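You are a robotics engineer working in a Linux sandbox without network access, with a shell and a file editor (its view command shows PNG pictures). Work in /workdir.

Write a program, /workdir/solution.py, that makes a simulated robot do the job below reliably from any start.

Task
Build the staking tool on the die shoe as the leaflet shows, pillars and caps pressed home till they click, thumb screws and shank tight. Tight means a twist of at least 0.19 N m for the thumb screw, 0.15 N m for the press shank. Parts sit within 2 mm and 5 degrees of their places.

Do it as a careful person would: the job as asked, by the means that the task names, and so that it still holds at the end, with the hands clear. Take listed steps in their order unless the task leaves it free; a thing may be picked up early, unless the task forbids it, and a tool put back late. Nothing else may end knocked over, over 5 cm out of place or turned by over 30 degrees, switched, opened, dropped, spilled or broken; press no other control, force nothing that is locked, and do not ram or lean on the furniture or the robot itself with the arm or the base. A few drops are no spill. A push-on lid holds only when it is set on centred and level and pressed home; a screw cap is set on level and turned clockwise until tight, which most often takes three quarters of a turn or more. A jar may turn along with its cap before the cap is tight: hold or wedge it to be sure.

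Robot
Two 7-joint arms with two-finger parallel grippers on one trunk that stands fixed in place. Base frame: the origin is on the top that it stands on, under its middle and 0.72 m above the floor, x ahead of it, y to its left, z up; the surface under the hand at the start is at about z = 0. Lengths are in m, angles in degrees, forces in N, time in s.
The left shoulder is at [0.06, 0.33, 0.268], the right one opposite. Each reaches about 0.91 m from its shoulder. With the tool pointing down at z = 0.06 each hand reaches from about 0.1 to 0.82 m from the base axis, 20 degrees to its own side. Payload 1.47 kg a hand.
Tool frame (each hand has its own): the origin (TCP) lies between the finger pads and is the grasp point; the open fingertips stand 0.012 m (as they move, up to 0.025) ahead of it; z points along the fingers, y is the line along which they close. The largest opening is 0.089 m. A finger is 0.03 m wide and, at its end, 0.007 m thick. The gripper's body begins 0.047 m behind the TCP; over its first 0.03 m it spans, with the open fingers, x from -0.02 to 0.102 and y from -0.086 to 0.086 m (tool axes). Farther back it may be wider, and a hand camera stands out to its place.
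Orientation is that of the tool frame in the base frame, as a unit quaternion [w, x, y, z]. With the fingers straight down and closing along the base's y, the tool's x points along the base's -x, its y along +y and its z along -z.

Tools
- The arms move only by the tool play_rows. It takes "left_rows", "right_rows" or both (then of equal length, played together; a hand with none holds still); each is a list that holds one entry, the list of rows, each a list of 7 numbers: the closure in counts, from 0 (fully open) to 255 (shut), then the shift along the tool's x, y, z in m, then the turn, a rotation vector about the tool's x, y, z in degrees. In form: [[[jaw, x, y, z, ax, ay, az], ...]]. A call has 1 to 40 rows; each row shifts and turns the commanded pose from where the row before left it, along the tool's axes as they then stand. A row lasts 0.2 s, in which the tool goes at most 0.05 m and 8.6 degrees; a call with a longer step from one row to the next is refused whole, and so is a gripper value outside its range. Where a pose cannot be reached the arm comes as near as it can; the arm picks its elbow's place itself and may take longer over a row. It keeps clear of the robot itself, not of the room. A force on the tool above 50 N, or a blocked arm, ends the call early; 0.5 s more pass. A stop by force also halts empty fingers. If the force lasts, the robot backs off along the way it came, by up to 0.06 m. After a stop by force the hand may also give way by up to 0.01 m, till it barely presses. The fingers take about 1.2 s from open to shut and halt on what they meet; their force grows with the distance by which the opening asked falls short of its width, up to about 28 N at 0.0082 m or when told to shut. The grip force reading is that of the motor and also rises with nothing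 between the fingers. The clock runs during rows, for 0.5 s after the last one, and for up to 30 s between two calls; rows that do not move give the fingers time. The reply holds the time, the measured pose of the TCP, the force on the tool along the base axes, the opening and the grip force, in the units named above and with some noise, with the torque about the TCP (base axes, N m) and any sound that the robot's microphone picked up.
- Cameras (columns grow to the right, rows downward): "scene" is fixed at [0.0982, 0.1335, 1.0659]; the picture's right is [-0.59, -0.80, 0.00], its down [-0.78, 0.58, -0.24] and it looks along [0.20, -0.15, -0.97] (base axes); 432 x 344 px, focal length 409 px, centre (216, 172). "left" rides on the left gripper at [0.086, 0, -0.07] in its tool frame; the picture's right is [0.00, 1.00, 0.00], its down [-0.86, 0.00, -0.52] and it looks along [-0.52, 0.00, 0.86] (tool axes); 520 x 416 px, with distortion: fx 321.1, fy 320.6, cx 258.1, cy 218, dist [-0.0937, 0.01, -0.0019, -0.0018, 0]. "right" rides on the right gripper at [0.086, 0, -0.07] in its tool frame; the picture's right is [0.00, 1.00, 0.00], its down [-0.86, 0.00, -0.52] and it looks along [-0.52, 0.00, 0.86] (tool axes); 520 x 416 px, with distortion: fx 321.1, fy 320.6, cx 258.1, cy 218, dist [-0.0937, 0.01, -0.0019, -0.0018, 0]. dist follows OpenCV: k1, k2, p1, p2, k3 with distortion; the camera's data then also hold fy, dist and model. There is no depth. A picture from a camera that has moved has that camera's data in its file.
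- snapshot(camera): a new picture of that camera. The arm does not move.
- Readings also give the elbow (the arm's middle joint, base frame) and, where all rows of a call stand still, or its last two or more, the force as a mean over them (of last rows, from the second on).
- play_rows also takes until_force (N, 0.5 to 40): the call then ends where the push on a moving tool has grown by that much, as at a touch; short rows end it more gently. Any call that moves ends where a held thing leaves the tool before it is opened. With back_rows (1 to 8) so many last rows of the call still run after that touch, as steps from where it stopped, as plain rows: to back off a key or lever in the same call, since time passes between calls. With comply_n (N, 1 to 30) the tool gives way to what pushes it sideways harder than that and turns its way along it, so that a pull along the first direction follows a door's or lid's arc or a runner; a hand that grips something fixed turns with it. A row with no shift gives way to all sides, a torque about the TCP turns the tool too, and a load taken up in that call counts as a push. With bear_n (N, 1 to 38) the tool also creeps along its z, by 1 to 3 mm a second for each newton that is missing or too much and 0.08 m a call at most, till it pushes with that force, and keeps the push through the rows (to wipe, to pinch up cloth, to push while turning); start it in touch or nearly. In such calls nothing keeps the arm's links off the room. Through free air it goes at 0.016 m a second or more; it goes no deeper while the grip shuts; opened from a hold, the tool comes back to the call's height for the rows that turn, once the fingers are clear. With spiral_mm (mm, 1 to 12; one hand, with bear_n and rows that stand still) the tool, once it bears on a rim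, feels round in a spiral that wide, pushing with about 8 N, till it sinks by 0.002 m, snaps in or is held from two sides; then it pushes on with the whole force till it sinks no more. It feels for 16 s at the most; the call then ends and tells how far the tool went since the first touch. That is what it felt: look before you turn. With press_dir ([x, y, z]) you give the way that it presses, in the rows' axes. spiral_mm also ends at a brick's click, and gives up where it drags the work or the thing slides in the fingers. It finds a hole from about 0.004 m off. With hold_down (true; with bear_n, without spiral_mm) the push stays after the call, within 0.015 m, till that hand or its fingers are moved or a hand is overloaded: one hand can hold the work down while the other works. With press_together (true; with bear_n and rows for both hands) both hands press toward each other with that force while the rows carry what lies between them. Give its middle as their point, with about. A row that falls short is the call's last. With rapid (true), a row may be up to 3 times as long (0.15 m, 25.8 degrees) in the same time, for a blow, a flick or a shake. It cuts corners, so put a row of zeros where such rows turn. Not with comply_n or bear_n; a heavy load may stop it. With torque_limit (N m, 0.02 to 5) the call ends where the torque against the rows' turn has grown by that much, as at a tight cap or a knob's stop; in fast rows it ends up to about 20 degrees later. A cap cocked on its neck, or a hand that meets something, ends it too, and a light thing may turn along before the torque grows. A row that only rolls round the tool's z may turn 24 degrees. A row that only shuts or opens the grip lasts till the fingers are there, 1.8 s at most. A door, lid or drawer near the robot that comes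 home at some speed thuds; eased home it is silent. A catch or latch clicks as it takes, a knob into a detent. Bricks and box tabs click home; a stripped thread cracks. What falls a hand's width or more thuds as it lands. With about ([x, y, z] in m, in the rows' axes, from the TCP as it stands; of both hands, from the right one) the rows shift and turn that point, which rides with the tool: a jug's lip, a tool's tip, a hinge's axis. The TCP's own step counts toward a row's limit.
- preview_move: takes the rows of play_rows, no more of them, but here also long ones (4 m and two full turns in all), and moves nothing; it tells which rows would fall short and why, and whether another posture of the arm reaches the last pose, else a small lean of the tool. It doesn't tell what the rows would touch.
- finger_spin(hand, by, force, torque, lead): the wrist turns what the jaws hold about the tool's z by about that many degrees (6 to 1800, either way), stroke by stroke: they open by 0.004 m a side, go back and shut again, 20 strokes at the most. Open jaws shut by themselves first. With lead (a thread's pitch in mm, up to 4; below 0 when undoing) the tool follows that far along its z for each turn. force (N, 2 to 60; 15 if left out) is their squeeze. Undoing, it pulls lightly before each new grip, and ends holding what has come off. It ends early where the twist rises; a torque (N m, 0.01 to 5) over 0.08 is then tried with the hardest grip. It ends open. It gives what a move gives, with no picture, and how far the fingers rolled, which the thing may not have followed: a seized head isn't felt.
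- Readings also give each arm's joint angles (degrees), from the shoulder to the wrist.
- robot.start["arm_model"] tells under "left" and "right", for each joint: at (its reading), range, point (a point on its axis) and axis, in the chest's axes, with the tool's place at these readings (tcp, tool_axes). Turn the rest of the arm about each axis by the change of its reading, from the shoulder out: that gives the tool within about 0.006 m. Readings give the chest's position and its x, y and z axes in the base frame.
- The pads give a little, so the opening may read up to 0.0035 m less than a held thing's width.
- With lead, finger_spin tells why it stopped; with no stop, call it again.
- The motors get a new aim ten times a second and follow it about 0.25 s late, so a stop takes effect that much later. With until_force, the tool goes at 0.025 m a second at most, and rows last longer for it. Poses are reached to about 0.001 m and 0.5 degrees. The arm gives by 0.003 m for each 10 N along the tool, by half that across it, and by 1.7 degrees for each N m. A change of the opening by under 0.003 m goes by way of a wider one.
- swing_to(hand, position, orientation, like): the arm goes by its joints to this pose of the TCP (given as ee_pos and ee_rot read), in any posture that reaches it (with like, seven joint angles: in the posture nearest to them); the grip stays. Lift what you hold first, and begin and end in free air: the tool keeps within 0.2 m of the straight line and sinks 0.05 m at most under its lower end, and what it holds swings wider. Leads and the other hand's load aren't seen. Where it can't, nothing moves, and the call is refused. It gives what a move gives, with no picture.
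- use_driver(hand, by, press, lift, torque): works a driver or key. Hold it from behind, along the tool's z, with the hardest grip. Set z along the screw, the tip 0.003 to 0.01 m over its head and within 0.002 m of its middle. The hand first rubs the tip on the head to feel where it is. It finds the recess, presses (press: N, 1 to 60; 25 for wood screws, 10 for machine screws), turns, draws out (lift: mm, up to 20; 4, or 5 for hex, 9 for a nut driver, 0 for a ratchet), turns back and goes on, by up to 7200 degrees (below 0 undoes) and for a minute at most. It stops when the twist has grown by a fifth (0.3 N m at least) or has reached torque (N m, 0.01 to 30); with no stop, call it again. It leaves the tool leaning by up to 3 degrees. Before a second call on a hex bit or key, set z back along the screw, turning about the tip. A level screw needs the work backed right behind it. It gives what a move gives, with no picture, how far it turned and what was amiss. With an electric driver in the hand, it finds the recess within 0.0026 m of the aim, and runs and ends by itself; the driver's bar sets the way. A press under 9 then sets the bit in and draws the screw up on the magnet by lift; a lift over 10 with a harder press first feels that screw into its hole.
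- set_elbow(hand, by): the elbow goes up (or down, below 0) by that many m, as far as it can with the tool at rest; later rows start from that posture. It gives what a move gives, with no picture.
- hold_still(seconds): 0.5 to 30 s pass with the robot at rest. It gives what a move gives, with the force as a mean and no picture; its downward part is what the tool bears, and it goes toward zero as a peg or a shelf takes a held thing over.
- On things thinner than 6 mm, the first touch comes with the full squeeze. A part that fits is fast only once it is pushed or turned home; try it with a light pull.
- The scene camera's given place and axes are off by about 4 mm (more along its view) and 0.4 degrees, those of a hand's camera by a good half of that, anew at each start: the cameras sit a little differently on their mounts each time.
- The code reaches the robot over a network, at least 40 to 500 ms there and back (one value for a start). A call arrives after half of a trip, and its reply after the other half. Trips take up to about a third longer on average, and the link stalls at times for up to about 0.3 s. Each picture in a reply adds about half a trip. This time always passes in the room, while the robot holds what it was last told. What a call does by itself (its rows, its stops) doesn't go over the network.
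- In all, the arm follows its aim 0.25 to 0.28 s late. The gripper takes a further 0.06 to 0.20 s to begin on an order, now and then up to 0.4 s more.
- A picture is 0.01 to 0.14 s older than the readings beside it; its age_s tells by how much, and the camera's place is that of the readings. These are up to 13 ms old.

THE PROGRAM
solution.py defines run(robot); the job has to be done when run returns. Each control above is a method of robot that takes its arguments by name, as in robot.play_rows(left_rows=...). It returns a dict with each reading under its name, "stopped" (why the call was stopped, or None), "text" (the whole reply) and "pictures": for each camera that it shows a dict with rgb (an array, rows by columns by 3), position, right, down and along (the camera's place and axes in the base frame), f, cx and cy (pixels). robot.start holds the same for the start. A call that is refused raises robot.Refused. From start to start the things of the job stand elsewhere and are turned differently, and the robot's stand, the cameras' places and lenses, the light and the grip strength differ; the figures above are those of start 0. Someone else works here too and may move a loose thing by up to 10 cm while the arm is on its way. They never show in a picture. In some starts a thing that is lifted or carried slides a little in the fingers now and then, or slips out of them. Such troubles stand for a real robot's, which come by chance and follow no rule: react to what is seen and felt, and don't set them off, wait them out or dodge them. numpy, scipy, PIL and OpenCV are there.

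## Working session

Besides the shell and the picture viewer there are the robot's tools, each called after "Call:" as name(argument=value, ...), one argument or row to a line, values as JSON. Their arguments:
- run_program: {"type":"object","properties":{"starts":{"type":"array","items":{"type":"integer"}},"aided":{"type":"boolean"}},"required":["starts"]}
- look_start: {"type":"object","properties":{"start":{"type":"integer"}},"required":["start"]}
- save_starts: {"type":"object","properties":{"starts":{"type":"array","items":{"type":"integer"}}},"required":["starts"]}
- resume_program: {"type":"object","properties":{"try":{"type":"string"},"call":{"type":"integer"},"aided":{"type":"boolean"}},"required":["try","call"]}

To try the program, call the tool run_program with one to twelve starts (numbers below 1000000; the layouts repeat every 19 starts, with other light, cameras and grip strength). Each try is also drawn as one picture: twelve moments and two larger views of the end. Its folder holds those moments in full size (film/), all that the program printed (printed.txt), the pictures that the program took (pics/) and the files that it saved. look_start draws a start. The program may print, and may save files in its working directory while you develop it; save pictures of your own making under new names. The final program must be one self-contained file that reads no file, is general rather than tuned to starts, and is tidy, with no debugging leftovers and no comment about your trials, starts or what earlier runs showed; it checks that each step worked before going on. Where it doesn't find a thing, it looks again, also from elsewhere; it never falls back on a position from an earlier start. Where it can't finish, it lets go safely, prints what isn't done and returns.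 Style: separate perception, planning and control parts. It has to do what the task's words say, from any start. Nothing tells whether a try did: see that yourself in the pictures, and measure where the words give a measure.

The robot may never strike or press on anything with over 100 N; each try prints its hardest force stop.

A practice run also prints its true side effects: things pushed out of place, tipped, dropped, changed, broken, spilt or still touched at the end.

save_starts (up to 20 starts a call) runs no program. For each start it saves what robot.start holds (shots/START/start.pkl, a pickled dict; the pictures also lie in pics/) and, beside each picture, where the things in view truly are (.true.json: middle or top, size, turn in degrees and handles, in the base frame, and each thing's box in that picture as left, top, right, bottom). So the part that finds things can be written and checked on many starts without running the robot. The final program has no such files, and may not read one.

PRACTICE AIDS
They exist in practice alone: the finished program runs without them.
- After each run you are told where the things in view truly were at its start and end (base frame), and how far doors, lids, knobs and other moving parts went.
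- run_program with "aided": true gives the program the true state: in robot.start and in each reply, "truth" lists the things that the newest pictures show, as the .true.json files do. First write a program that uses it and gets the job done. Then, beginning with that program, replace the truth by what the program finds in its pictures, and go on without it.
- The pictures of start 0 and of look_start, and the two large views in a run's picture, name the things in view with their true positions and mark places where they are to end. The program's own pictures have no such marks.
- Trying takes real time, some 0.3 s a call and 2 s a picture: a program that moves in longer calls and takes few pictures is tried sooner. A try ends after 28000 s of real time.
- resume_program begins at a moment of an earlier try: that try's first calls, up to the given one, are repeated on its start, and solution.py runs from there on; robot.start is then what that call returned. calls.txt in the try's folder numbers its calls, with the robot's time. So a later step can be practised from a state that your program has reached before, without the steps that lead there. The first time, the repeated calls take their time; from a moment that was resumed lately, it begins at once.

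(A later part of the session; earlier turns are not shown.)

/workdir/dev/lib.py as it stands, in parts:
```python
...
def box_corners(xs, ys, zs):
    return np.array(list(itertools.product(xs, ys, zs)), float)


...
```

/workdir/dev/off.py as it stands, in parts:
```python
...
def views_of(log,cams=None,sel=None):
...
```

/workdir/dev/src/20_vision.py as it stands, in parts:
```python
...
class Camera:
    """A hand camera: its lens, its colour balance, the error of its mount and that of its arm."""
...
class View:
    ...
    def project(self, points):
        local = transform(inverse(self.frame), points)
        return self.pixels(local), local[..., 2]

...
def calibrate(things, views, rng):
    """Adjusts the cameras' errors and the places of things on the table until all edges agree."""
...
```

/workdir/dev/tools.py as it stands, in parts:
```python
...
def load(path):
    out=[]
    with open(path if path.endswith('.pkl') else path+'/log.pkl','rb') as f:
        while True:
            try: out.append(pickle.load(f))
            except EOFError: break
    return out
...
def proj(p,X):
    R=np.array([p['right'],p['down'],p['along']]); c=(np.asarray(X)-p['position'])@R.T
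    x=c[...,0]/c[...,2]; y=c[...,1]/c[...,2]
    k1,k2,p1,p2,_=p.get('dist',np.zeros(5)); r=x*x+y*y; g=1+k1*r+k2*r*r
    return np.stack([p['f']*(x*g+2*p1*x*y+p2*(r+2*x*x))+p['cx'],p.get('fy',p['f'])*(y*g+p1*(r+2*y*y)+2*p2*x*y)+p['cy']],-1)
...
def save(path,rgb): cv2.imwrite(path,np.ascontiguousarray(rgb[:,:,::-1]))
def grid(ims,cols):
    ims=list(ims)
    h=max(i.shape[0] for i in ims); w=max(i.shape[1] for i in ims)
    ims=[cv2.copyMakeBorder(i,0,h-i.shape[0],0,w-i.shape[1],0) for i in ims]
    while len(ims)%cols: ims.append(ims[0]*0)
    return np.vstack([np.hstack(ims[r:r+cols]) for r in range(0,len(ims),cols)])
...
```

```bash
cd /workdir
cat > tmp/a.py <<'E'
import sys; sys.path.insert(0,'dev')
from ref import *
ims=[]
def wire(im,pr,B):
    for i in range(8):
        for j in range(i):
            if (B[i]!=B[j]).sum()==1:
                for a,b in pr(np.linspace(B[i],B[j],100)):
                    if 0<=a<im.shape[1]-1 and 0<=b<im.shape[0]-1: im[int(b),int(a)]=(255,0,255)
B=box_corners((-0.1,0.06),(-0.025,0.025),(0.06,0.085))
from tools import proj
for s,ks in ((3,(6,17,9)),):
    log=load(f'runs/007_start{s}'); V,cams=views_of(log)
    for k in ks:
        im=V[k].image.copy(); wire(im,lambda P:V[k].project(P)[0],B); ims.append(im)
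for s in (1,6,0):
    log=load(f'runs/007_start{s}' if s else 'runs/008_start0')
    p=[r['pictures']['scene'] for n,k,r in log if 'scene' in r.get('pictures',{})][-1]
    im=cv2.resize(p['rgb'],None,fx=1.32,fy=1.32); wire(im,lambda P:proj(p,P)*1.32,B)
    for a,b in proj(p,np.linspace([0,0,0.08],[0,0,0.6],40))*1.32: cv2.circle(im,(int(a),int(b)),1,(255,255,0))
    ims.append(im)
save('tmp/m.png',grid(ims,3))
E
python tmp/a.py
```

```text
(no output)
```

View /workdir/tmp/m.png

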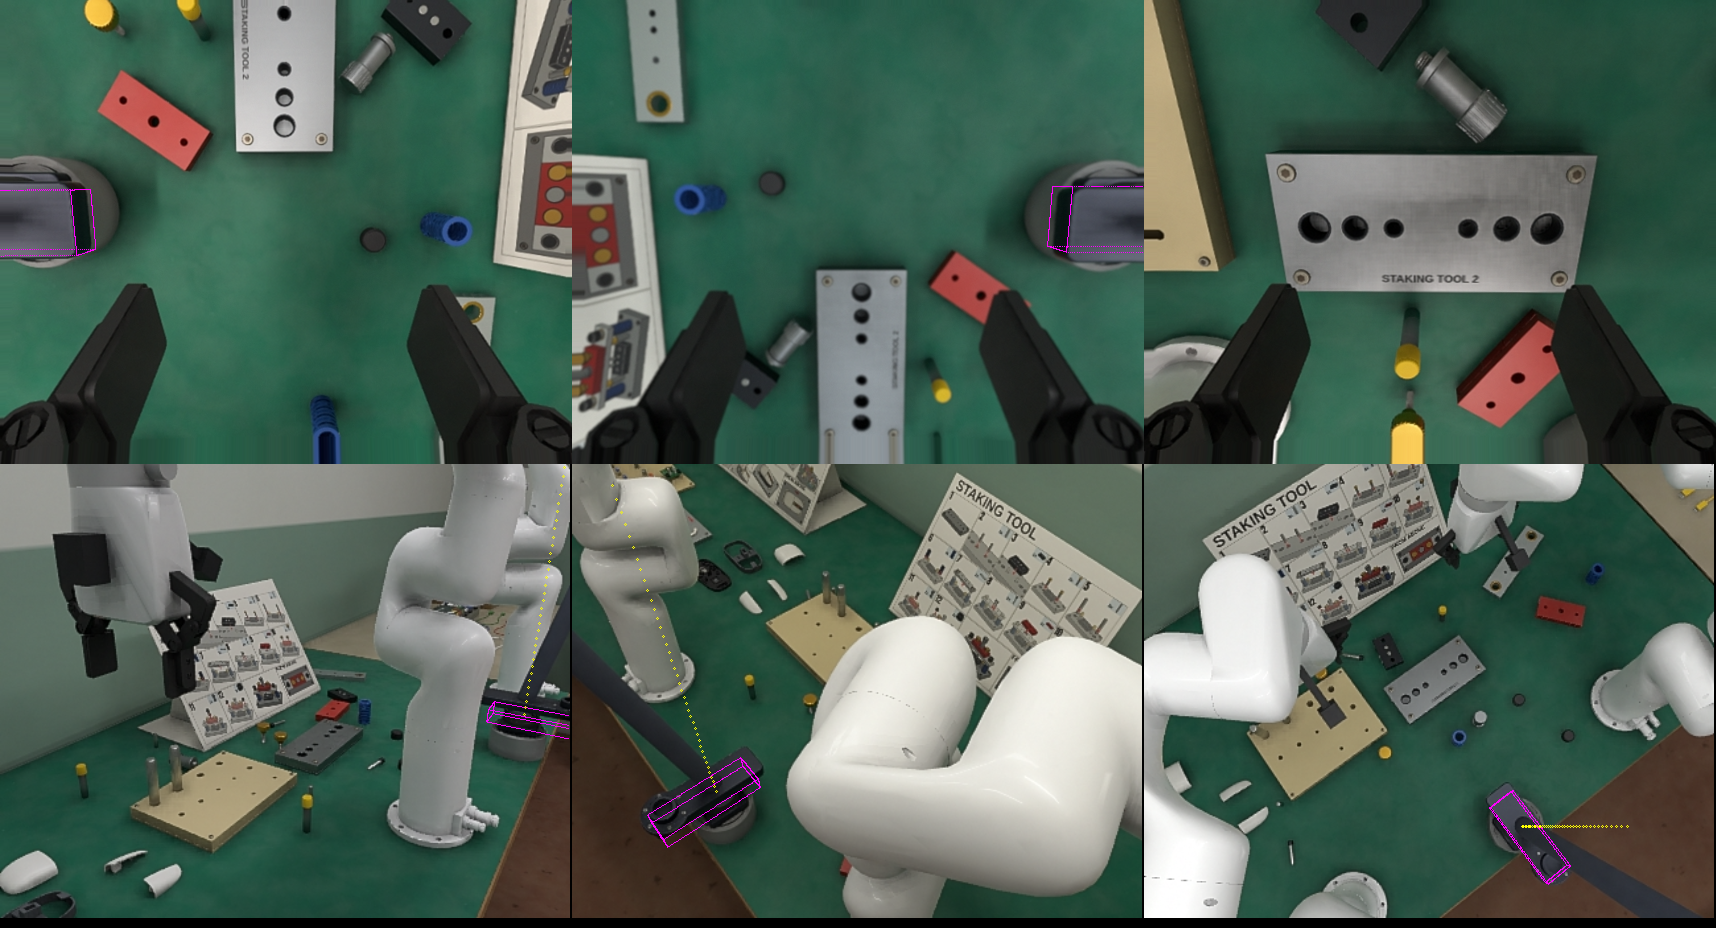

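```bash
cd /workdir; python - <<'E'
import sys; sys.path.insert(0,'dev')
from tools import load
import collections,re
seen=collections.Counter(); 
for s in (0,2,5,6,16):
    log=load(f'runs/008_start{s}')
    for n,k,r in log:
        if r.get('stopped'): seen[n,r['stopped']]+=1
        for key in r:
            if not key.startswith(('left_','right_','chest')): seen['key',key]+=1
        if r.get('heard'): seen['heard',str(r['heard'])]+=1
for k,v in seen.items(): print(v,k)
log=load('runs/008_start0')
print([r['text'] for n,k,r in log if n=='play_rows' and 'until_force' in k and r['stopped']][0])
print(sorted(log[0][2]['arm_model']['left'].items()))
import pickle
D=pickle.load(open('runs/010_start1/reach.pkl','rb'))
for t in list({re.sub(r'[\d.]+','#',d[4]):d[4] for d in D}.values())[:7]: print(t)
E
grep -h -E "^(=====|down)" runs/008_start0/out.txt runs/008_start2/out.txt | cut -c1-100 | paste - - | cut -c1-130
```

```text
1776 ('key', 'stopped')
1776 ('key', 'text')
1566 ('key', 'time_s')
1776 ('key', 'truth')
1776 ('key', 'pictures')
5 ('key', 'arm_model')
687 ('key', "left joints allow a turn about the tool's z of")
210 ('key', 'taken')
21 ('play_rows', "stopped in row 8 (left hand): the force on the tool changed by as much as was asked; the commanded pose now lies on the row's line, as far along as the tool got")
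21 ('key', 'stopped in row 8 (left hand)')
716 ('key', "right joints allow a turn about the tool's z of")
7 ('play_rows', "stopped in row 7 (right hand): the force on the tool changed by as much as was asked; the commanded pose now lies on the row's line, as far along as the tool got")
7 ('key', 'stopped in row 7 (right hand)')
25 ('key', 'heard')
15 ('heard', 'snap')
1 ('play_rows', "stopped in row 7 (left hand): the force on the tool changed by as much as was asked; the commanded pose now lies on the row's line, as far along as the tool got")
2 ('key', 'stopped in row 7 (left hand)')
6 ('play_rows', "stopped in row 23 (right hand): the force on the tool changed by as much as was asked; the commanded pose now lies on the row's line, as far along as the tool got")
6 ('key', 'stopped in row 23 (right hand)')
3 ('play_rows', "stopped in row 11 (right hand): the force on the tool changed by as much as was asked; the commanded pose now lies on the row's line, as far along as the tool got")
3 ('key', 'stopped in row 11 (right hand)')
6 ('play_rows', "stopped in row 6 (right hand): the force on the tool changed by as much as was asked; the commanded pose now lies on the row's line, as far along as the tool got")
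6 ('key', 'stopped in row 6 (right hand)')
2 ('play_rows', "stopped in row 4 (left hand): the force on the tool changed by as much as was asked; the commanded pose now lies on the row's line, as far along as the tool got")
5 ('key', 'stopped in row 4 (left hand)')
2 ('play_rows', 'stopped in row 4 (left hand): it sank and bears again, or is held from two sides; the commanded pose is now the measured one')
4 ('key', 'the left tool went since the first touch')
24 ('key', 'fingers rolled')
24 ('key', 'strokes')
6 ('finger_spin', 'the twist at the wrist rose to the torque asked for')
3 ('play_rows', "stopped in row 5 (right hand): the force on the tool changed by as much as was asked; the commanded pose now lies on the row's line, as far along as the tool got")
3 ('key', 'stopped in row 5 (right hand)')
3 ('play_rows', "stopped in row 8 (right hand): the force on the tool changed by as much as was asked; the commanded pose now lies on the row's line, as far along as the tool got")
3 ('key', 'stopped in row 8 (right hand)')
1 ('play_rows', 'stopped in row 4 (left hand): the force on the tool passed its limit at 50 N (the readings are from after the stop); the commanded pose is now the measured one')
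492 ('key', 'stops so far')
6 ('heard', 'pop')
1 ('play_rows', 'stopped in row 6 (left hand): the force on the tool passed its limit at 50 N (the readings are from after the stop); the commanded pose is now the measured one')
1 ('key', 'stopped in row 6 (left hand)')
1 ('play_rows', "stopped in row 23 (left hand): the force on the tool changed by as much as was asked; the commanded pose now lies on the row's line, as far along as the tool got")
1 ('key', 'stopped in row 23 (left hand)')
2 ('play_rows', "stopped in row 4 (right hand): the force on the tool changed by as much as was asked; the commanded pose now lies on the row's line, as far along as the tool got")
5 ('key', 'stopped in row 4 (right hand)')
1 ('heard', 'snap, snap')
3 ('play_rows', "stopped in row 5 (left hand): the force on the tool changed by as much as was asked; the commanded pose now lies on the row's line, as far along as the tool got")
3 ('key', 'stopped in row 5 (left hand)')
1 ('play_rows', "stopped in row 18 (right hand): the force on the tool changed by as much as was asked; the commanded pose now lies on the row's line, as far along as the tool got")
1 ('key', 'stopped in row 18 (right hand)')
1 ('play_rows', 'stopped in row 7 (left hand): the held thing left the tool; the commanded pose is now the measured one')
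3 ('heard', 'thud')
1 ('play_rows', "stopped in row 3 (left hand): the force on the tool changed by as much as was asked; the commanded pose now lies on the row's line, as far along as the tool got")
1 ('key', 'stopped in row 3 (left hand)')
1 ('play_rows', 'stopped in row 1 (left hand): the force on the tool passed its limit at 53 N (the readings are from after the stop); the commanded pose is now the measured one')
1 ('key', 'stopped in row 1 (left hand)')
1 ('play_rows', "stopped in row 2 (left hand): the force on the tool changed by as much as was asked; the commanded pose now lies on the row's line, as far along as the tool got")
2 ('key', 'stopped in row 2 (left hand)')
1 ('play_rows', 'stopped in row 2 (left hand): the force on the tool passed its limit at 56 N (the readings are from after the stop); the commanded pose is now the measured one')
3 ('play_rows', 'stopped in row 4 (right hand): it sank and bears again, or is held from two sides; the commanded pose is now the measured one')
4 ('key', 'the right tool went since the first touch')
1 ('play_rows', "stopped in row 20 (right hand): the force on the tool changed by as much as was asked; the commanded pose now lies on the row's line, as far along as the tool got")
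1 ('key', 'stopped in row 20 (right hand)')
1 ('play_rows', "stopped in row 21 (right hand): the force on the tool changed by as much as was asked; the commanded pose now lies on the row's line, as far along as the tool got")
1 ('key', 'stopped in row 21 (right hand)')
2 ('finger_spin', 'the grip shut on nothing')
4 ('finger_spin', 'the jaws are shut, and hold nothing')
2 ('key', 'right hand out of reach, approached as far as the arm can')
time_s: 36.1
left_ee_pos: [0.3181, -0.0728, 0.0495]
left_ee_rot: [0.002, -0.707, 0.707, 0.003]
left_force: [-0.8, 0.8, 0.0]
left_torque: [-0.01, 0.03, 0.03]
left_opening: 0.008
left_finger_force: 28.0
left_joint angles: [39.0, 19.2, 18.4, 126.0, -10.5, 36.5, -25.0]
left_elbow: [0.1592, 0.2266, 0.5276]
right_ee_pos: [0.2499, -0.6196, 0.3202]
right_ee_rot: [0.001, 0.705, 0.709, 0.001]
right_force: [-0.4, -0.6, 0.2]
right_torque: [0.01, 0.0, 0.0]
right_opening: 0.0884
right_finger_force: 0.2
right_joint angles: [-52.9, -26.0, -3.1, 126.7, -1.3, 79.2, -145.8]
right_elbow: [0.0087, -0.268, 0.5539]
left joints allow a turn about the tool's z of: [180.0, -250.0]
chest position: [-0.0001, 0.0001, 0.2682]
chest axes: [[1.0, 0.0, 0.0], [0.0, 1.0, 0.0], [0.0, 0.0, 1.0]]
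stopped in row 8 (left hand): the force on the tool changed by as much as was asked; the commanded pose now lies on the row's line, as far along as the tool got
[('at', [61.54, -27.08, -23.42, 121.19, -10.48, 84.05, -138.47]), ('axis', [[0.0, 0.0, -1.0], [0.8791, 0.4766, 0.0], [0.2169, -0.4001, -0.8904], [0.638, 0.7485, -0.1809], [-0.7444, 0.6596, 0.1038], [0.6632, 0.7485, 0.0], [0.0, 0.0, 1.0]]), ('point', [[0.06, 0.33, 0.0], [0.06, 0.33, 0.0], [-0.0036, 0.4472, 0.2609], [0.0352, 0.4195, 0.2829], [0.3055, 0.1989, 0.3231], [0.3055, 0.1989, 0.3231], [0.3623, 0.1485, 0.2261]]), ('range', [[-175.0, 175.0], [-116.0, 118.0], [-175.0, 175.0], [-3.0, 181.0], [-175.0, 175.0], [-95.0, 178.0], [-175.0, 175.0]]), ('slides', [False, False, False, False, False, False, False]), ('tcp', [0.3623, 0.1485, 0.0763]), ('tool_axes', [[-1.0, 0.0002, 0.0], [0.0002, 1.0, 0.0], [0.0, 0.0, -1.0]])]
every row is in reach
left hand would fall short: row 2 (row 2: the arm would meet the robot's body; short by 0.034 m and 0.0 degrees; no clear posture reaches the last pose from here)
left hand would fall short: row 2 (row 2: the arm would meet the robot's body; short by 0.004 m and 0.0 degrees; no clear posture reaches the last pose from here; it does with the tool turned by [4.0, 13.0, 6.0] degrees about the base axes)
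left hand would fall short: row 1, 2 (row 1: the arm would meet the robot's body; short by 0.025 m and 0.0 degrees; no clear posture reaches the last pose from here)
left hand would fall short: row 2 (row 2: the arm would meet the robot's body; short by 0.03 m and 0.0 degrees; no clear posture reaches the last pose from here; it does with the tool turned by [8.0, -13.0, -1.0] degrees about the base axes)
left hand would fall short: row 1, 2 (row 1: the arm would meet the robot's body; short by 0.016 m and 0.0 degrees; no clear posture reaches the last pose from here; it does with the tool turned by [12.0, 3.0, 8.0] degrees about the base axes)
left hand would fall short: row 2 (row 2: the arm would meet the robot's body; short by 0.02 m and 0.0 degrees; no clear posture reaches the last pose from here; it does with the tool turned by [25.0, 5.0, -17.0] degrees about the base axes)
===== dowel pin 0	down zb=3.9    t=36.1 p=[318.1 -72.8  49.5] F=[-0.8, 0.8, 0.0] T=[-0.01, 0.03, 0.03] w=0.008 g=28.0 
===== dowel pin 1	down zb=3.8    t=68.0 p=[317.9 -28.3  49.8] F=[0.3, 0.4, 1.2] T=[0.01, 0.05, 0.0] w=0.0081 g=28.1 {'
===== anvil block 0	down zb=20.0   t=104.2 p=[317.3 -48.4  48.5] F=[0.6, -0.8, -1.6] T=[0.01, 0.01, 0.0] w=0.0399 g=27.4
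===== stop post 0	down zb=4.0    t=133.5 p=[319.3 -96.7  75.3] F=[1.1, -0.5, 0.1] T=[0.0, 0.0, 0.0] w=0.0145 g=28.2 {'
===== stop post 1	down zb=4.0    t=169.6 p=[318.   -2.7  72.4] F=[0.5, -0.5, 0.5] T=[-0.07, -0.01, 0.01] w=0.015 g=28.
===== guide pillar 0	down zb=4.2    t=198.6 p=[ 318.  -120.9  101.4] F=[-1.0, -4.7, -4.1] T=[-0.07, -0.04, 0.03] w=0.0161
===== guide pillar 1	down zb=4.1    t=241.4 p=[318.2  22.  100.7] F=[-1.3, -2.2, -2.6] T=[0.0, -0.03, 0.01] w=0.0161 g=28
===== die spring 0	down zb=19.8   t=290.9 p=[ 317.9 -121.6   76.2] F=[0.2, -0.8, 0.1] T=[0.01, -0.04, -0.01] w=0.0259 g
===== die spring 1	down zb=20.1   t=329.0 p=[318.5  21.6  77.1] F=[-0.7, 0.2, 0.6] T=[0.01, -0.01, 0.01] w=0.0253 g=28.
===== punch plate 0	down zb=68.0   t=359.8 p=[318.4 -50.7  94.1] F=[0.3, 0.7, -2.5] T=[0.0, 0.0, 0.0] w=0.0441 g=27.4 {'
===== backing plate 0	down zb=80.0   t=392.4 p=[318.7 -48.3 108.1] F=[0.5, 0.2, -0.8] T=[0.02, 0.0, 0.0] w=0.0442 g=28.0 {
===== thumb screw 0	down zb=96.4   t=429.0 p=[318.  -83.1 152.1] F=[-0.4, 0.1, 0.4] T=[0.0, 0.0, -0.04] w=0.0241 g=28.0 
===== thumb screw 1	down zb=96.8   t=609.1 p=[318.6 -16.3 152.5] F=[-0.1, -0.3, 0.6] T=[0.01, 0.03, -0.01] w=0.0237 g=27
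===== press shank 0	down zb=96.3   t=847.7 p=[318.  -49.5 162.4] F=[-0.8, 0.8, 0.9] T=[-0.02, 0.04, 0.0] w=0.0245 g=27.4
===== pillar cap 0	===== pillar cap 1
===== dowel pin 0	down zb=3.8    t=36.7 p=[318.3  25.5  49.5] F=[-0.6, 0.1, 0.0] T=[0.02, 0.02, -0.01] w=0.0078 g=26.0
===== dowel pin 1	===== anvil block 0
down zb=19.9   t=80.4 p=[318.6  50.3  49.1] F=[-0.1, 0.0, -2.6] T=[0.0, -0.02, 0.01] w=0.0401 g=25.1	===== stop post 0
down zb=3.9    t=116.7 p=[318.3   2.3  72.5] F=[-0.5, 0.1, 1.8] T=[-0.02, 0.01, -0.02] w=0.0147 g=25	===== stop post 1
down zb=3.9    t=153.4 p=[318.1  97.8  72.3] F=[0.8, -0.4, -0.7] T=[0.02, -0.02, -0.04] w=0.0146 g=2	===== guide pillar 0
down zb=4.0    t=189.6 p=[318.  -21.8 101.2] F=[0.2, -0.4, -3.1] T=[-0.04, 0.01, -0.01] w=0.0158 g=2	===== guide pillar 1
down zb=4.4    t=231.9 p=[317.8 122.  101.3] F=[0.5, -0.9, -2.8] T=[0.0, -0.02, -0.01] w=0.0161 g=25	===== die spring 0
down zb=20.0   t=274.1 p=[318.  -21.   77.4] F=[-0.1, -1.0, 0.2] T=[-0.02, -0.04, -0.02] w=0.0259 g=	===== die spring 1
down zb=19.9   t=316.9 p=[317.9 122.1  77. ] F=[0.3, 0.3, 0.1] T=[0.02, -0.04, -0.01] w=0.026 g=25.6	===== punch plate 0
down zb=68.2   t=349.0 p=[317.6  51.4  95.5] F=[-0.3, 0.1, -1.9] T=[0.03, 0.03, 0.01] w=0.044 g=25.7	===== backing plate 0
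===== thumb screw 0	down zb=79.3   t=404.2 p=[317.6  16.6 134.2] F=[-0.2, -1.0, 0.8] T=[-0.05, 0.06, -0.01] w=0.0243 g=2
===== thumb screw 1	down zb=79.5   t=547.3 p=[317.7  82.9 134.9] F=[-0.4, 0.6, 0.3] T=[-0.04, 0.0, 0.0] w=0.0239 g=25.4 
===== press shank 0	===== pillar cap 0
down zb=87.5   t=693.0 p=[318.2 -21.6 116.9] F=[0.2, -0.7, 0.7] T=[-0.05, -0.01, -0.01] w=0.0237 g=2	===== pillar cap 1
down zb=87.5   t=733.4 p=[318.3 121.7 117.8] F=[-0.9, 0.0, 1.0] T=[-0.02, 0.01, 0.01] w=0.0234 g=25.	
```

```bash
cd /workdir; ls dev dev/src runs tmp | head -150
```

```text
dev:
base0.py
build.py
exp0.py
kin0.py
lib.py
mosaic.py
off.py
rec.py
ref.py
src
tools.py

dev/src:
00_head.py
10_shapes.py
15_body.py
20_vision.py

runs:
002_start1
003_start0
004_start0
005_start0
006_start0
007_start1
007_start16
007_start2
007_start3
007_start5
007_start6
008_start0
008_start16
008_start2
008_start5
008_start6
009_start2
009_start3
010_start1
010_start2
010_start3
010_start4
010_start5

tmp:
D.py
a.py
all.txt
ba.py
col.py
f.py
k.py
m.png
m1.png
m16.png
m2.png
m3.png
m5.png
m6.png
m_left.png
m_right.png
m_scene.png
mech.py
mk.py
mos.py
o1.txt
o5.txt
reach.py
ref1.pkl
ref16.pkl
ref2.pkl
ref3.pkl
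ref5.pkl
ref6.pkl
summ.py
t1.py
things1.pkl
things16.pkl
things2.pkl
things3.pkl
things5.pkl
things6.pkl
```

```bash
cd /workdir; cat dev/src/00_head.py dev/src/10_shapes.py
```

```text
"""Builds the staking tool on the die shoe.

Perception fits models of the parts to the pictures of the two hand cameras. Planning picks
grasps, views and paths that keep the arms clear. Control carries them out under force guards.
The job runs through the leaflet's steps and checks each before the next.

Poses are 4x4 matrices in the base frame. Lengths are in metres and angles in degrees, but the
catalogue of shapes is written in millimetres.
"""
import functools
import heapq
import itertools
from collections import namedtuple
from dataclasses import dataclass

import cv2
import numpy as np
from scipy.spatial import ConvexHull, cKDTree
from scipy.spatial.transform import Rotation

cv2.setNumThreads(1)

# ==================================================================================================
# Geometry
# ==================================================================================================

MM = 0.001
X, Y, Z = np.eye(3)


def unit(vectors):
    return vectors / np.maximum(np.linalg.norm(vectors, axis=-1, keepdims=True), 1e-12)


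def pose(rotation=np.eye(3), position=np.zeros(3)):
    """The pose, or stack of poses, with this rotation and position."""
    rotation, position = np.asarray(rotation), np.asarray(position)
    result = np.zeros(np.broadcast_shapes(rotation.shape[:-2], position.shape[:-1]) + (4, 4))
    result[..., :3, :3], result[..., :3, 3], result[..., 3, 3] = rotation, position, 1
    return result


def turn(axis, degrees):
    return pose(Rotation.from_rotvec(np.multiply.outer(degrees, axis), degrees=True).as_matrix())


def shift(vector):
    return pose(position=vector)


def inverse(frame):
    return pose(frame[:3, :3].T, -frame[:3, :3].T @ frame[:3, 3])


def transform(frames, points):
    return points @ np.swapaxes(frames[..., :3, :3], -1, -2) + frames[..., None, :3, 3]


def origin(frames):
    return frames[..., :3, 3]


def nudge(frames, twists):
    """Shifts frames by twists[:3] and turns them about their origins by twists[3:] (radians)."""
    turns = Rotation.from_rotvec(twists[..., 3:].reshape(-1, 3)).as_matrix()
    turns = turns.reshape(twists.shape[:-1] + (3, 3))
    return pose(turns @ frames[..., :3, :3], origin(frames) + twists[..., :3])


def twist_between(start, end):
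    """The twist that nudges one frame onto another."""
    rotation = Rotation.from_matrix(end[:3, :3] @ start[:3, :3].T)
    return np.r_[origin(end) - origin(start), rotation.as_rotvec()]


def angle_between(a, b):
    return np.degrees(np.arccos(np.clip(unit(a) @ unit(b), -1, 1)))


def midpoints(length, spacing):
    """Evenly spread fractions of a length, about this far apart."""
    count = max(1, round(length / spacing))
    return (np.arange(count) + 0.5) / count


def box_corners(xs, ys, zs):
    return np.array(list(itertools.product(xs, ys, zs)), float)


def ring(radius, height, count=14):
    angles = np.linspace(0, 2 * np.pi, count, endpoint=False)
    return np.c_[radius * np.cos(angles), radius * np.sin(angles), np.full(count, height)]


# ==================================================================================================
# Perception: the shapes of the things
# ==================================================================================================

MAT, BLACK, STEEL, GOLD, YELLOW, RED, BLUE, WOOD, PAPER, MOTLEY = range(10)

Skin = namedtuple("Skin", "points normals areas colours")
Edges = namedtuple("Edges", "points spans")


class Solid:
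    """A convex body of one colour."""

    def __init__(self, corners, colour=MOTLEY):
        self.corners, self.colour = corners, colour
        self.planes = np.unique(ConvexHull(corners).equations.round(6), axis=0)


class Shape:
    """A rigid shape about its middle, with z up as it stands in the finished tool.

    skin and edges are the samples by which pictures are judged, solids serve to draw it, cloud to
    keep clear of it, and rests are the ways in which it can lie on a flat surface.
    """

    def __init__(self, name, solids, skin, edges, cloud, rests):
        self.name, self.solids, self.cloud, self.rests = name, solids, cloud, rests
        self.skin = Skin(*(np.array(column) for column in zip(*skin)))
        self.edges = Edges(*(np.array(column) for column in zip(*edges)))
        self.colours = np.unique(self.skin.colours)
        hull = ConvexHull(np.vstack([solid.corners for solid in solids]).round(4))
        self.corners, self.mean_area = hull.points[hull.vertices], hull.area / 4
        self.size = np.ptp(self.corners, axis=0)
        self.radius = np.linalg.norm(self.corners, axis=1).max()

    def depth_below(self, frames):
        """How far the shape's lowest point lies under its middle."""
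        return -(frames[..., 2, :3] @ self.corners.T).min(axis=-1)


class Turned(Shape):
    """A body of revolution, from its profile: (radius, height, colour of the next stretch).

    Its samples are laid out for an eye on the +x side; it is spun so as to face each camera.
    """

    SIGHT_STEP = 5

    def __init__(self, name, profile, rests):
        outline = np.array([corner[:2] for corner in profile], float) * MM
        outline[:, 1] -= outline[:, 1].max() / 2
        self.outline = outline
        spacing = np.sqrt(outline[:, 0].max() * np.ptp(outline[:, 1])) / 4.5
        solids, skin, edges, cloud = [], [], [], []
        for (r0, z0), (r1, z1), (_, _, tint) in zip(outline, outline[1:], profile):
            length = np.hypot(r1 - r0, z1 - z0)
            outward, upward = (z1 - z0) / length, (r0 - r1) / length
            step = spacing if abs(outward) > 0.5 else min(spacing, max(r0, r1) / 2.5)
            for part in midpoints(length, step):
                r, z = r0 + part * (r1 - r0), z0 + part * (z1 - z0)
                spokes = ring(1, 0, max(8, round(2 * np.pi * r / step)))
                area = 2 * np.pi * r * length / len(midpoints(length, step)) / len(spokes)
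                skin += [(r * spoke + z * Z, outward * spoke + upward * Z, area, tint)
                         for spoke in spokes if outward * spoke[0] > -0.1 or abs(upward) > 0.3]
            for part in np.linspace(0, 1, 2 + int(length / (4 * MM))):
                r = r0 + part * (r1 - r0)
                cloud.append(ring(r, z0 + part * (z1 - z0), 4 + int(r / MM)))
            if z1 > z0:
                solids.append(Solid(np.vstack([ring(r0, z0), ring(r1, z1)]), tint))
            if z1 - z0 > 3 * MM:
                parts = midpoints(length, spacing * 0.8)
                edges += [((0, side * (r0 + part * (r1 - r0)), z0 + part * (z1 - z0)),
                           np.array([0, side * (r1 - r0), z1 - z0]) / len(parts))
                          for part in parts for side in (-1, 1)]
        for r, z in np.unique(outline[outline[:, 0] > 0], axis=0):
            spokes = ring(1, 0, 16)
            edges += [(r * spoke + z * Z, np.cross(Z, spoke) * r * np.pi / 8) for spoke in spokes]
        super().__init__(name, solids, skin, edges, np.vstack(cloud), [turn(Y, tilt) for tilt in rests])
        self.skin_sights = self._sights(self.skin.points)
        self.edge_sights = self._sights(self.edges.points)

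    def _sights(self, points):
        """For each point and each bearing in the xz plane: does the body leave the view free?"""
        cell, middle = 0.1 * MM, 1000
        body = np.zeros((2 * middle, middle), np.uint8)
        cv2.fillPoly(body, [np.round(self.outline / cell + [0, middle]).astype(np.int32)], 1)
        body = cv2.erode(body, np.ones((7, 7), np.uint8))
        bearings = np.radians(np.arange(-180, 181, self.SIGHT_STEP))
        ways = np.c_[np.cos(bearings), 0 * bearings, np.sin(bearings)]
        free = np.ones((len(points), len(ways)), bool)
        for distance in np.geomspace(1 * MM, 50 * MM, 24):
            probes = (points[:, None] + distance * ways) / cell
            free &= body[(probes[..., 2] + middle).astype(int),
                         np.hypot(probes[..., 0], probes[..., 1]).astype(int)] == 0
        return free

    def yaws(self, rest):
        """The turns about the vertical in which to look for it."""
        return np.arange(0, 360, 360 if abs(rest[2, 2]) > 0.99 else 18)

    def face(self, frames, eye):
        """The frames to use for this eye, and which skin and edge samples it can see in them."""
        local = np.einsum("nji,nj->ni", frames[:, :3, :3], eye - origin(frames))
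        aside = np.hypot(local[:, 0], local[:, 1])

        def seen(points, sights):
            bearing = np.degrees(np.arctan2(local[:, 2:] - points[:, 2], aside[:, None] - points[:, 0]))
            return sights[np.arange(len(points)), ((bearing + 180) / self.SIGHT_STEP + 0.5).astype(int)]

        spun = frames @ turn(Z, np.degrees(np.arctan2(local[:, 1], local[:, 0])))
        return spun, seen(self.skin.points, self.skin_sights), seen(self.edges.points, self.edge_sights)


class Block(Shape):
    """A cuboid with round marks, (x, y, diameter, colour), on its top and bottom faces."""

    def __init__(self, name, size, colour, rests, top=(), bottom=(), prop=()):
        half = np.array(size) * MM / 2
        spacing = np.sqrt(half[0] * half[1]) / 4
        solids = [Solid(np.vstack([box_corners(*np.outer(half, [-1, 1])), *np.multiply(prop, MM)]), colour)]
        skin, edges, cloud, borders = [], [], [], []
        for a, side in itertools.product(range(3), (-1, 1)):
            b, c = (a + 1) % 3, (a + 2) % 3
            normal, across, along = side * np.eye(3)[a], np.eye(3)[b], np.eye(3)[c]
            marks = {1: top, -1: bottom}[side] if a == 2 else ()
            points = self._grid(half, normal, b, c, spacing)
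            skin += [(point, normal, 4 * half[b] * half[c] / len(points), colour) for point in points
                     if all(np.hypot(*(point[:2] / MM - mark[:2])) > mark[2] / 2 + 1 for mark in marks)]
            cloud.append(self._grid(half, normal, b, c, max(4 * MM, spacing / 5), rim=True))
            parts = midpoints(2 * half[c], spacing * 0.7)
            for flank, part in itertools.product((-across, across), parts):
                edges.append(((normal + flank + (2 * part - 1) * along) * half, 2 * half * along / len(parts)))
                borders.append((normal, flank))
            for number, (x, y, diameter, tint) in enumerate(marks):
                centre, r = np.array([x * MM, y * MM, side * half[2]]), diameter * MM / 2
                proud = side * (number + 1) * 0.02 * MM
                solids.append(Solid(centre + np.vstack([ring(r, 0), ring(r, proud)]), tint))
                if tint not in (colour, MOTLEY):
                    skin += [(centre + spot, normal, np.pi * r * r / 2, tint) for spot in ring(r * 0.83 if r > 5 * MM else r / 3, 0, 6)]
                for spoke in ring(1, 0, 12):
                    edges.append((centre + r * spoke, np.cross(Z, spoke) * r * np.pi / 6))
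                    borders.append((normal, normal))
        super().__init__(name, solids, skin, edges, np.vstack(cloud), rests)
        self.borders = np.array(borders)

    @staticmethod
    def _grid(half, normal, b, c, spacing, rim=False):
        steps = [np.linspace(0, 1, 2 + int(2 * half[k] / spacing)) if rim else midpoints(2 * half[k], spacing)
                 for k in (b, c)]
        points = np.tile(normal, (len(steps[0]) * len(steps[1]), 1))
        points[:, [b, c]] = 2 * np.array(list(itertools.product(*steps))) - 1
        return points * half

    def yaws(self, rest):
        return np.arange(0, 180, 7.5)

    def face(self, frames, eye):
        local = np.einsum("nji,nj->ni", frames[:, :3, :3], eye - origin(frames))
        rays = local[:, None] - self.edges.points
        facing = np.einsum("nek,ejk->nej", rays, self.borders).max(axis=2) > 0
        return frames, np.ones((len(frames), len(self.skin.points)), bool), facing


class Easel(Block):
    """A board that leans back on a prop and faces the robot."""

    def yaws(self, rest):
        return np.arange(-110, -69, 10)


def holes(diameter, colour, *spots):
    return [(x, y, diameter, colour) for x, y in spots]


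def pair(offset):
    return (-offset, 0), (offset, 0)


FLAT = [np.eye(4)]
ANY_FACE = [np.eye(4), turn(X, 180), turn(X, 90)]

DOWEL = Turned("dowel pin", [(0, 0, STEEL), (3, 0, STEEL), (4, 1.5, STEEL), (4, 28.5, STEEL),
                             (3, 30, STEEL), (0, 30, STEEL)], (0, 90))
POST = Turned("stop post", [(0, 0, STEEL), (6, 0, STEEL), (6, 41, YELLOW), (7.5, 41, YELLOW),
                            (7.5, 58, YELLOW), (0, 58, YELLOW)], (0, 88, 180))
PILLAR = Turned("guide pillar", [(0, 0, STEEL), (6.5, 0, STEEL), (8, 2.5, STEEL), (8, 89.5, STEEL),
                                 (6.5, 92, STEEL), (0, 92, STEEL)], (0, 90))
SPRING = Turned("die spring", [(8.5, 0, BLUE), (12.7, 0, BLUE), (12.7, 48, BLUE), (8.5, 48, BLUE),
                               (8.5, 0, BLUE)], (0, 90))
PUNCH = Turned("staking punch", [(0, 0, STEEL), (1.5, 0, STEEL), (3, 5, STEEL), (3, 35, BLACK),
                                 (5, 35, BLACK), (5, 44, BLACK), (0, 44, BLACK)], (0, 86, 180))
SCREW = Turned("thumb screw", [(0, 0, STEEL), (3, 0, STEEL), (3, 21, GOLD), (6, 21, GOLD), (6, 29, GOLD),
                               (12, 29, GOLD), (12, 39, GOLD), (0, 39, GOLD)], (0, 72, 90, 180))
SHANK = Turned("press shank", [(0, 0, STEEL), (5, 0, STEEL), (5, 7, STEEL), (12.5, 7, STEEL),
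                               (12.5, 11, STEEL), (10, 11, STEEL), (10, 38, STEEL), (12, 38, STEEL),
                               (12, 55, STEEL), (0, 55, STEEL)], (0, 90, 180))
CAP = Turned("pillar cap", [(0, 11, BLACK), (8, 11, BLACK), (8, 0, BLACK), (12, 0, BLACK),
                            (12, 15, BLACK), (0, 15, BLACK)], (0, 90, 180))

ANVIL_HOLES = holes(8.4, BLACK, *pair(23))
ANVIL = Block("anvil block", (68, 40, 16), BLACK, ANY_FACE,
              top=ANVIL_HOLES + holes(7.6, STEEL, *pair(7)), bottom=ANVIL_HOLES)
PLATE_HOLES = holes(24, GOLD, *pair(72)) + holes(16.6, MOTLEY, *pair(72)) + holes(6.4, MOTLEY, *pair(33), *pair(7))
PLATE = Block("punch plate", (176, 44, 12), STEEL, ANY_FACE, top=PLATE_HOLES, bottom=PLATE_HOLES)
BACKING_HOLES = holes(7, MOTLEY, *pair(33))
BACKING = Block("backing plate", (96, 44, 16), RED, ANY_FACE,
                top=BACKING_HOLES + holes(10.5, MOTLEY, (0, 0)),
                bottom=BACKING_HOLES + holes(12, MOTLEY, *pair(9)))

SHOE = Block("die shoe", (190, 90, 20), STEEL, FLAT,
             top=holes(12, MOTLEY, *pair(23)) + holes(16, MOTLEY, *pair(47)) + holes(20, MOTLEY, *pair(72))
             + holes(11, MOTLEY, *itertools.product((-85, 85), (-35, 35))))
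RACK = Block("rack", (225, 160, 20), WOOD, [np.eye(4), turn(Z, 180)],
             top=holes(16.6, MOTLEY, (-85, 55), (-35, 55)) + holes(12.6, MOTLEY, (20, 55), (70, 55))
             + holes(8.6, MOTLEY, (-85, 0), (-42, 0)) + holes(10.6, MOTLEY, (85, 0))
             + holes(6.6, MOTLEY, (0, 0), (42, 0), (20, -55), (80, -55))
             + holes(7, MOTLEY, *itertools.product((-105, 105), (-73, 73))))
LEAFLET = Easel("leaflet", (420, 326, 2), PAPER, [turn(X, 54)], prop=[(-210, -50, -155), (210, -50, -155)])


@dataclass(eq=False)
class Thing:
    """A shape at a pose."""
    shape: Shape
    frame: np.ndarray

    @property
    def position(self):
        return origin(self.frame)

    @property
    def axis(self):
        return self.frame[:3, 2]

    def cloud(self):
        return transform(self.frame, self.shape.cloud)
```

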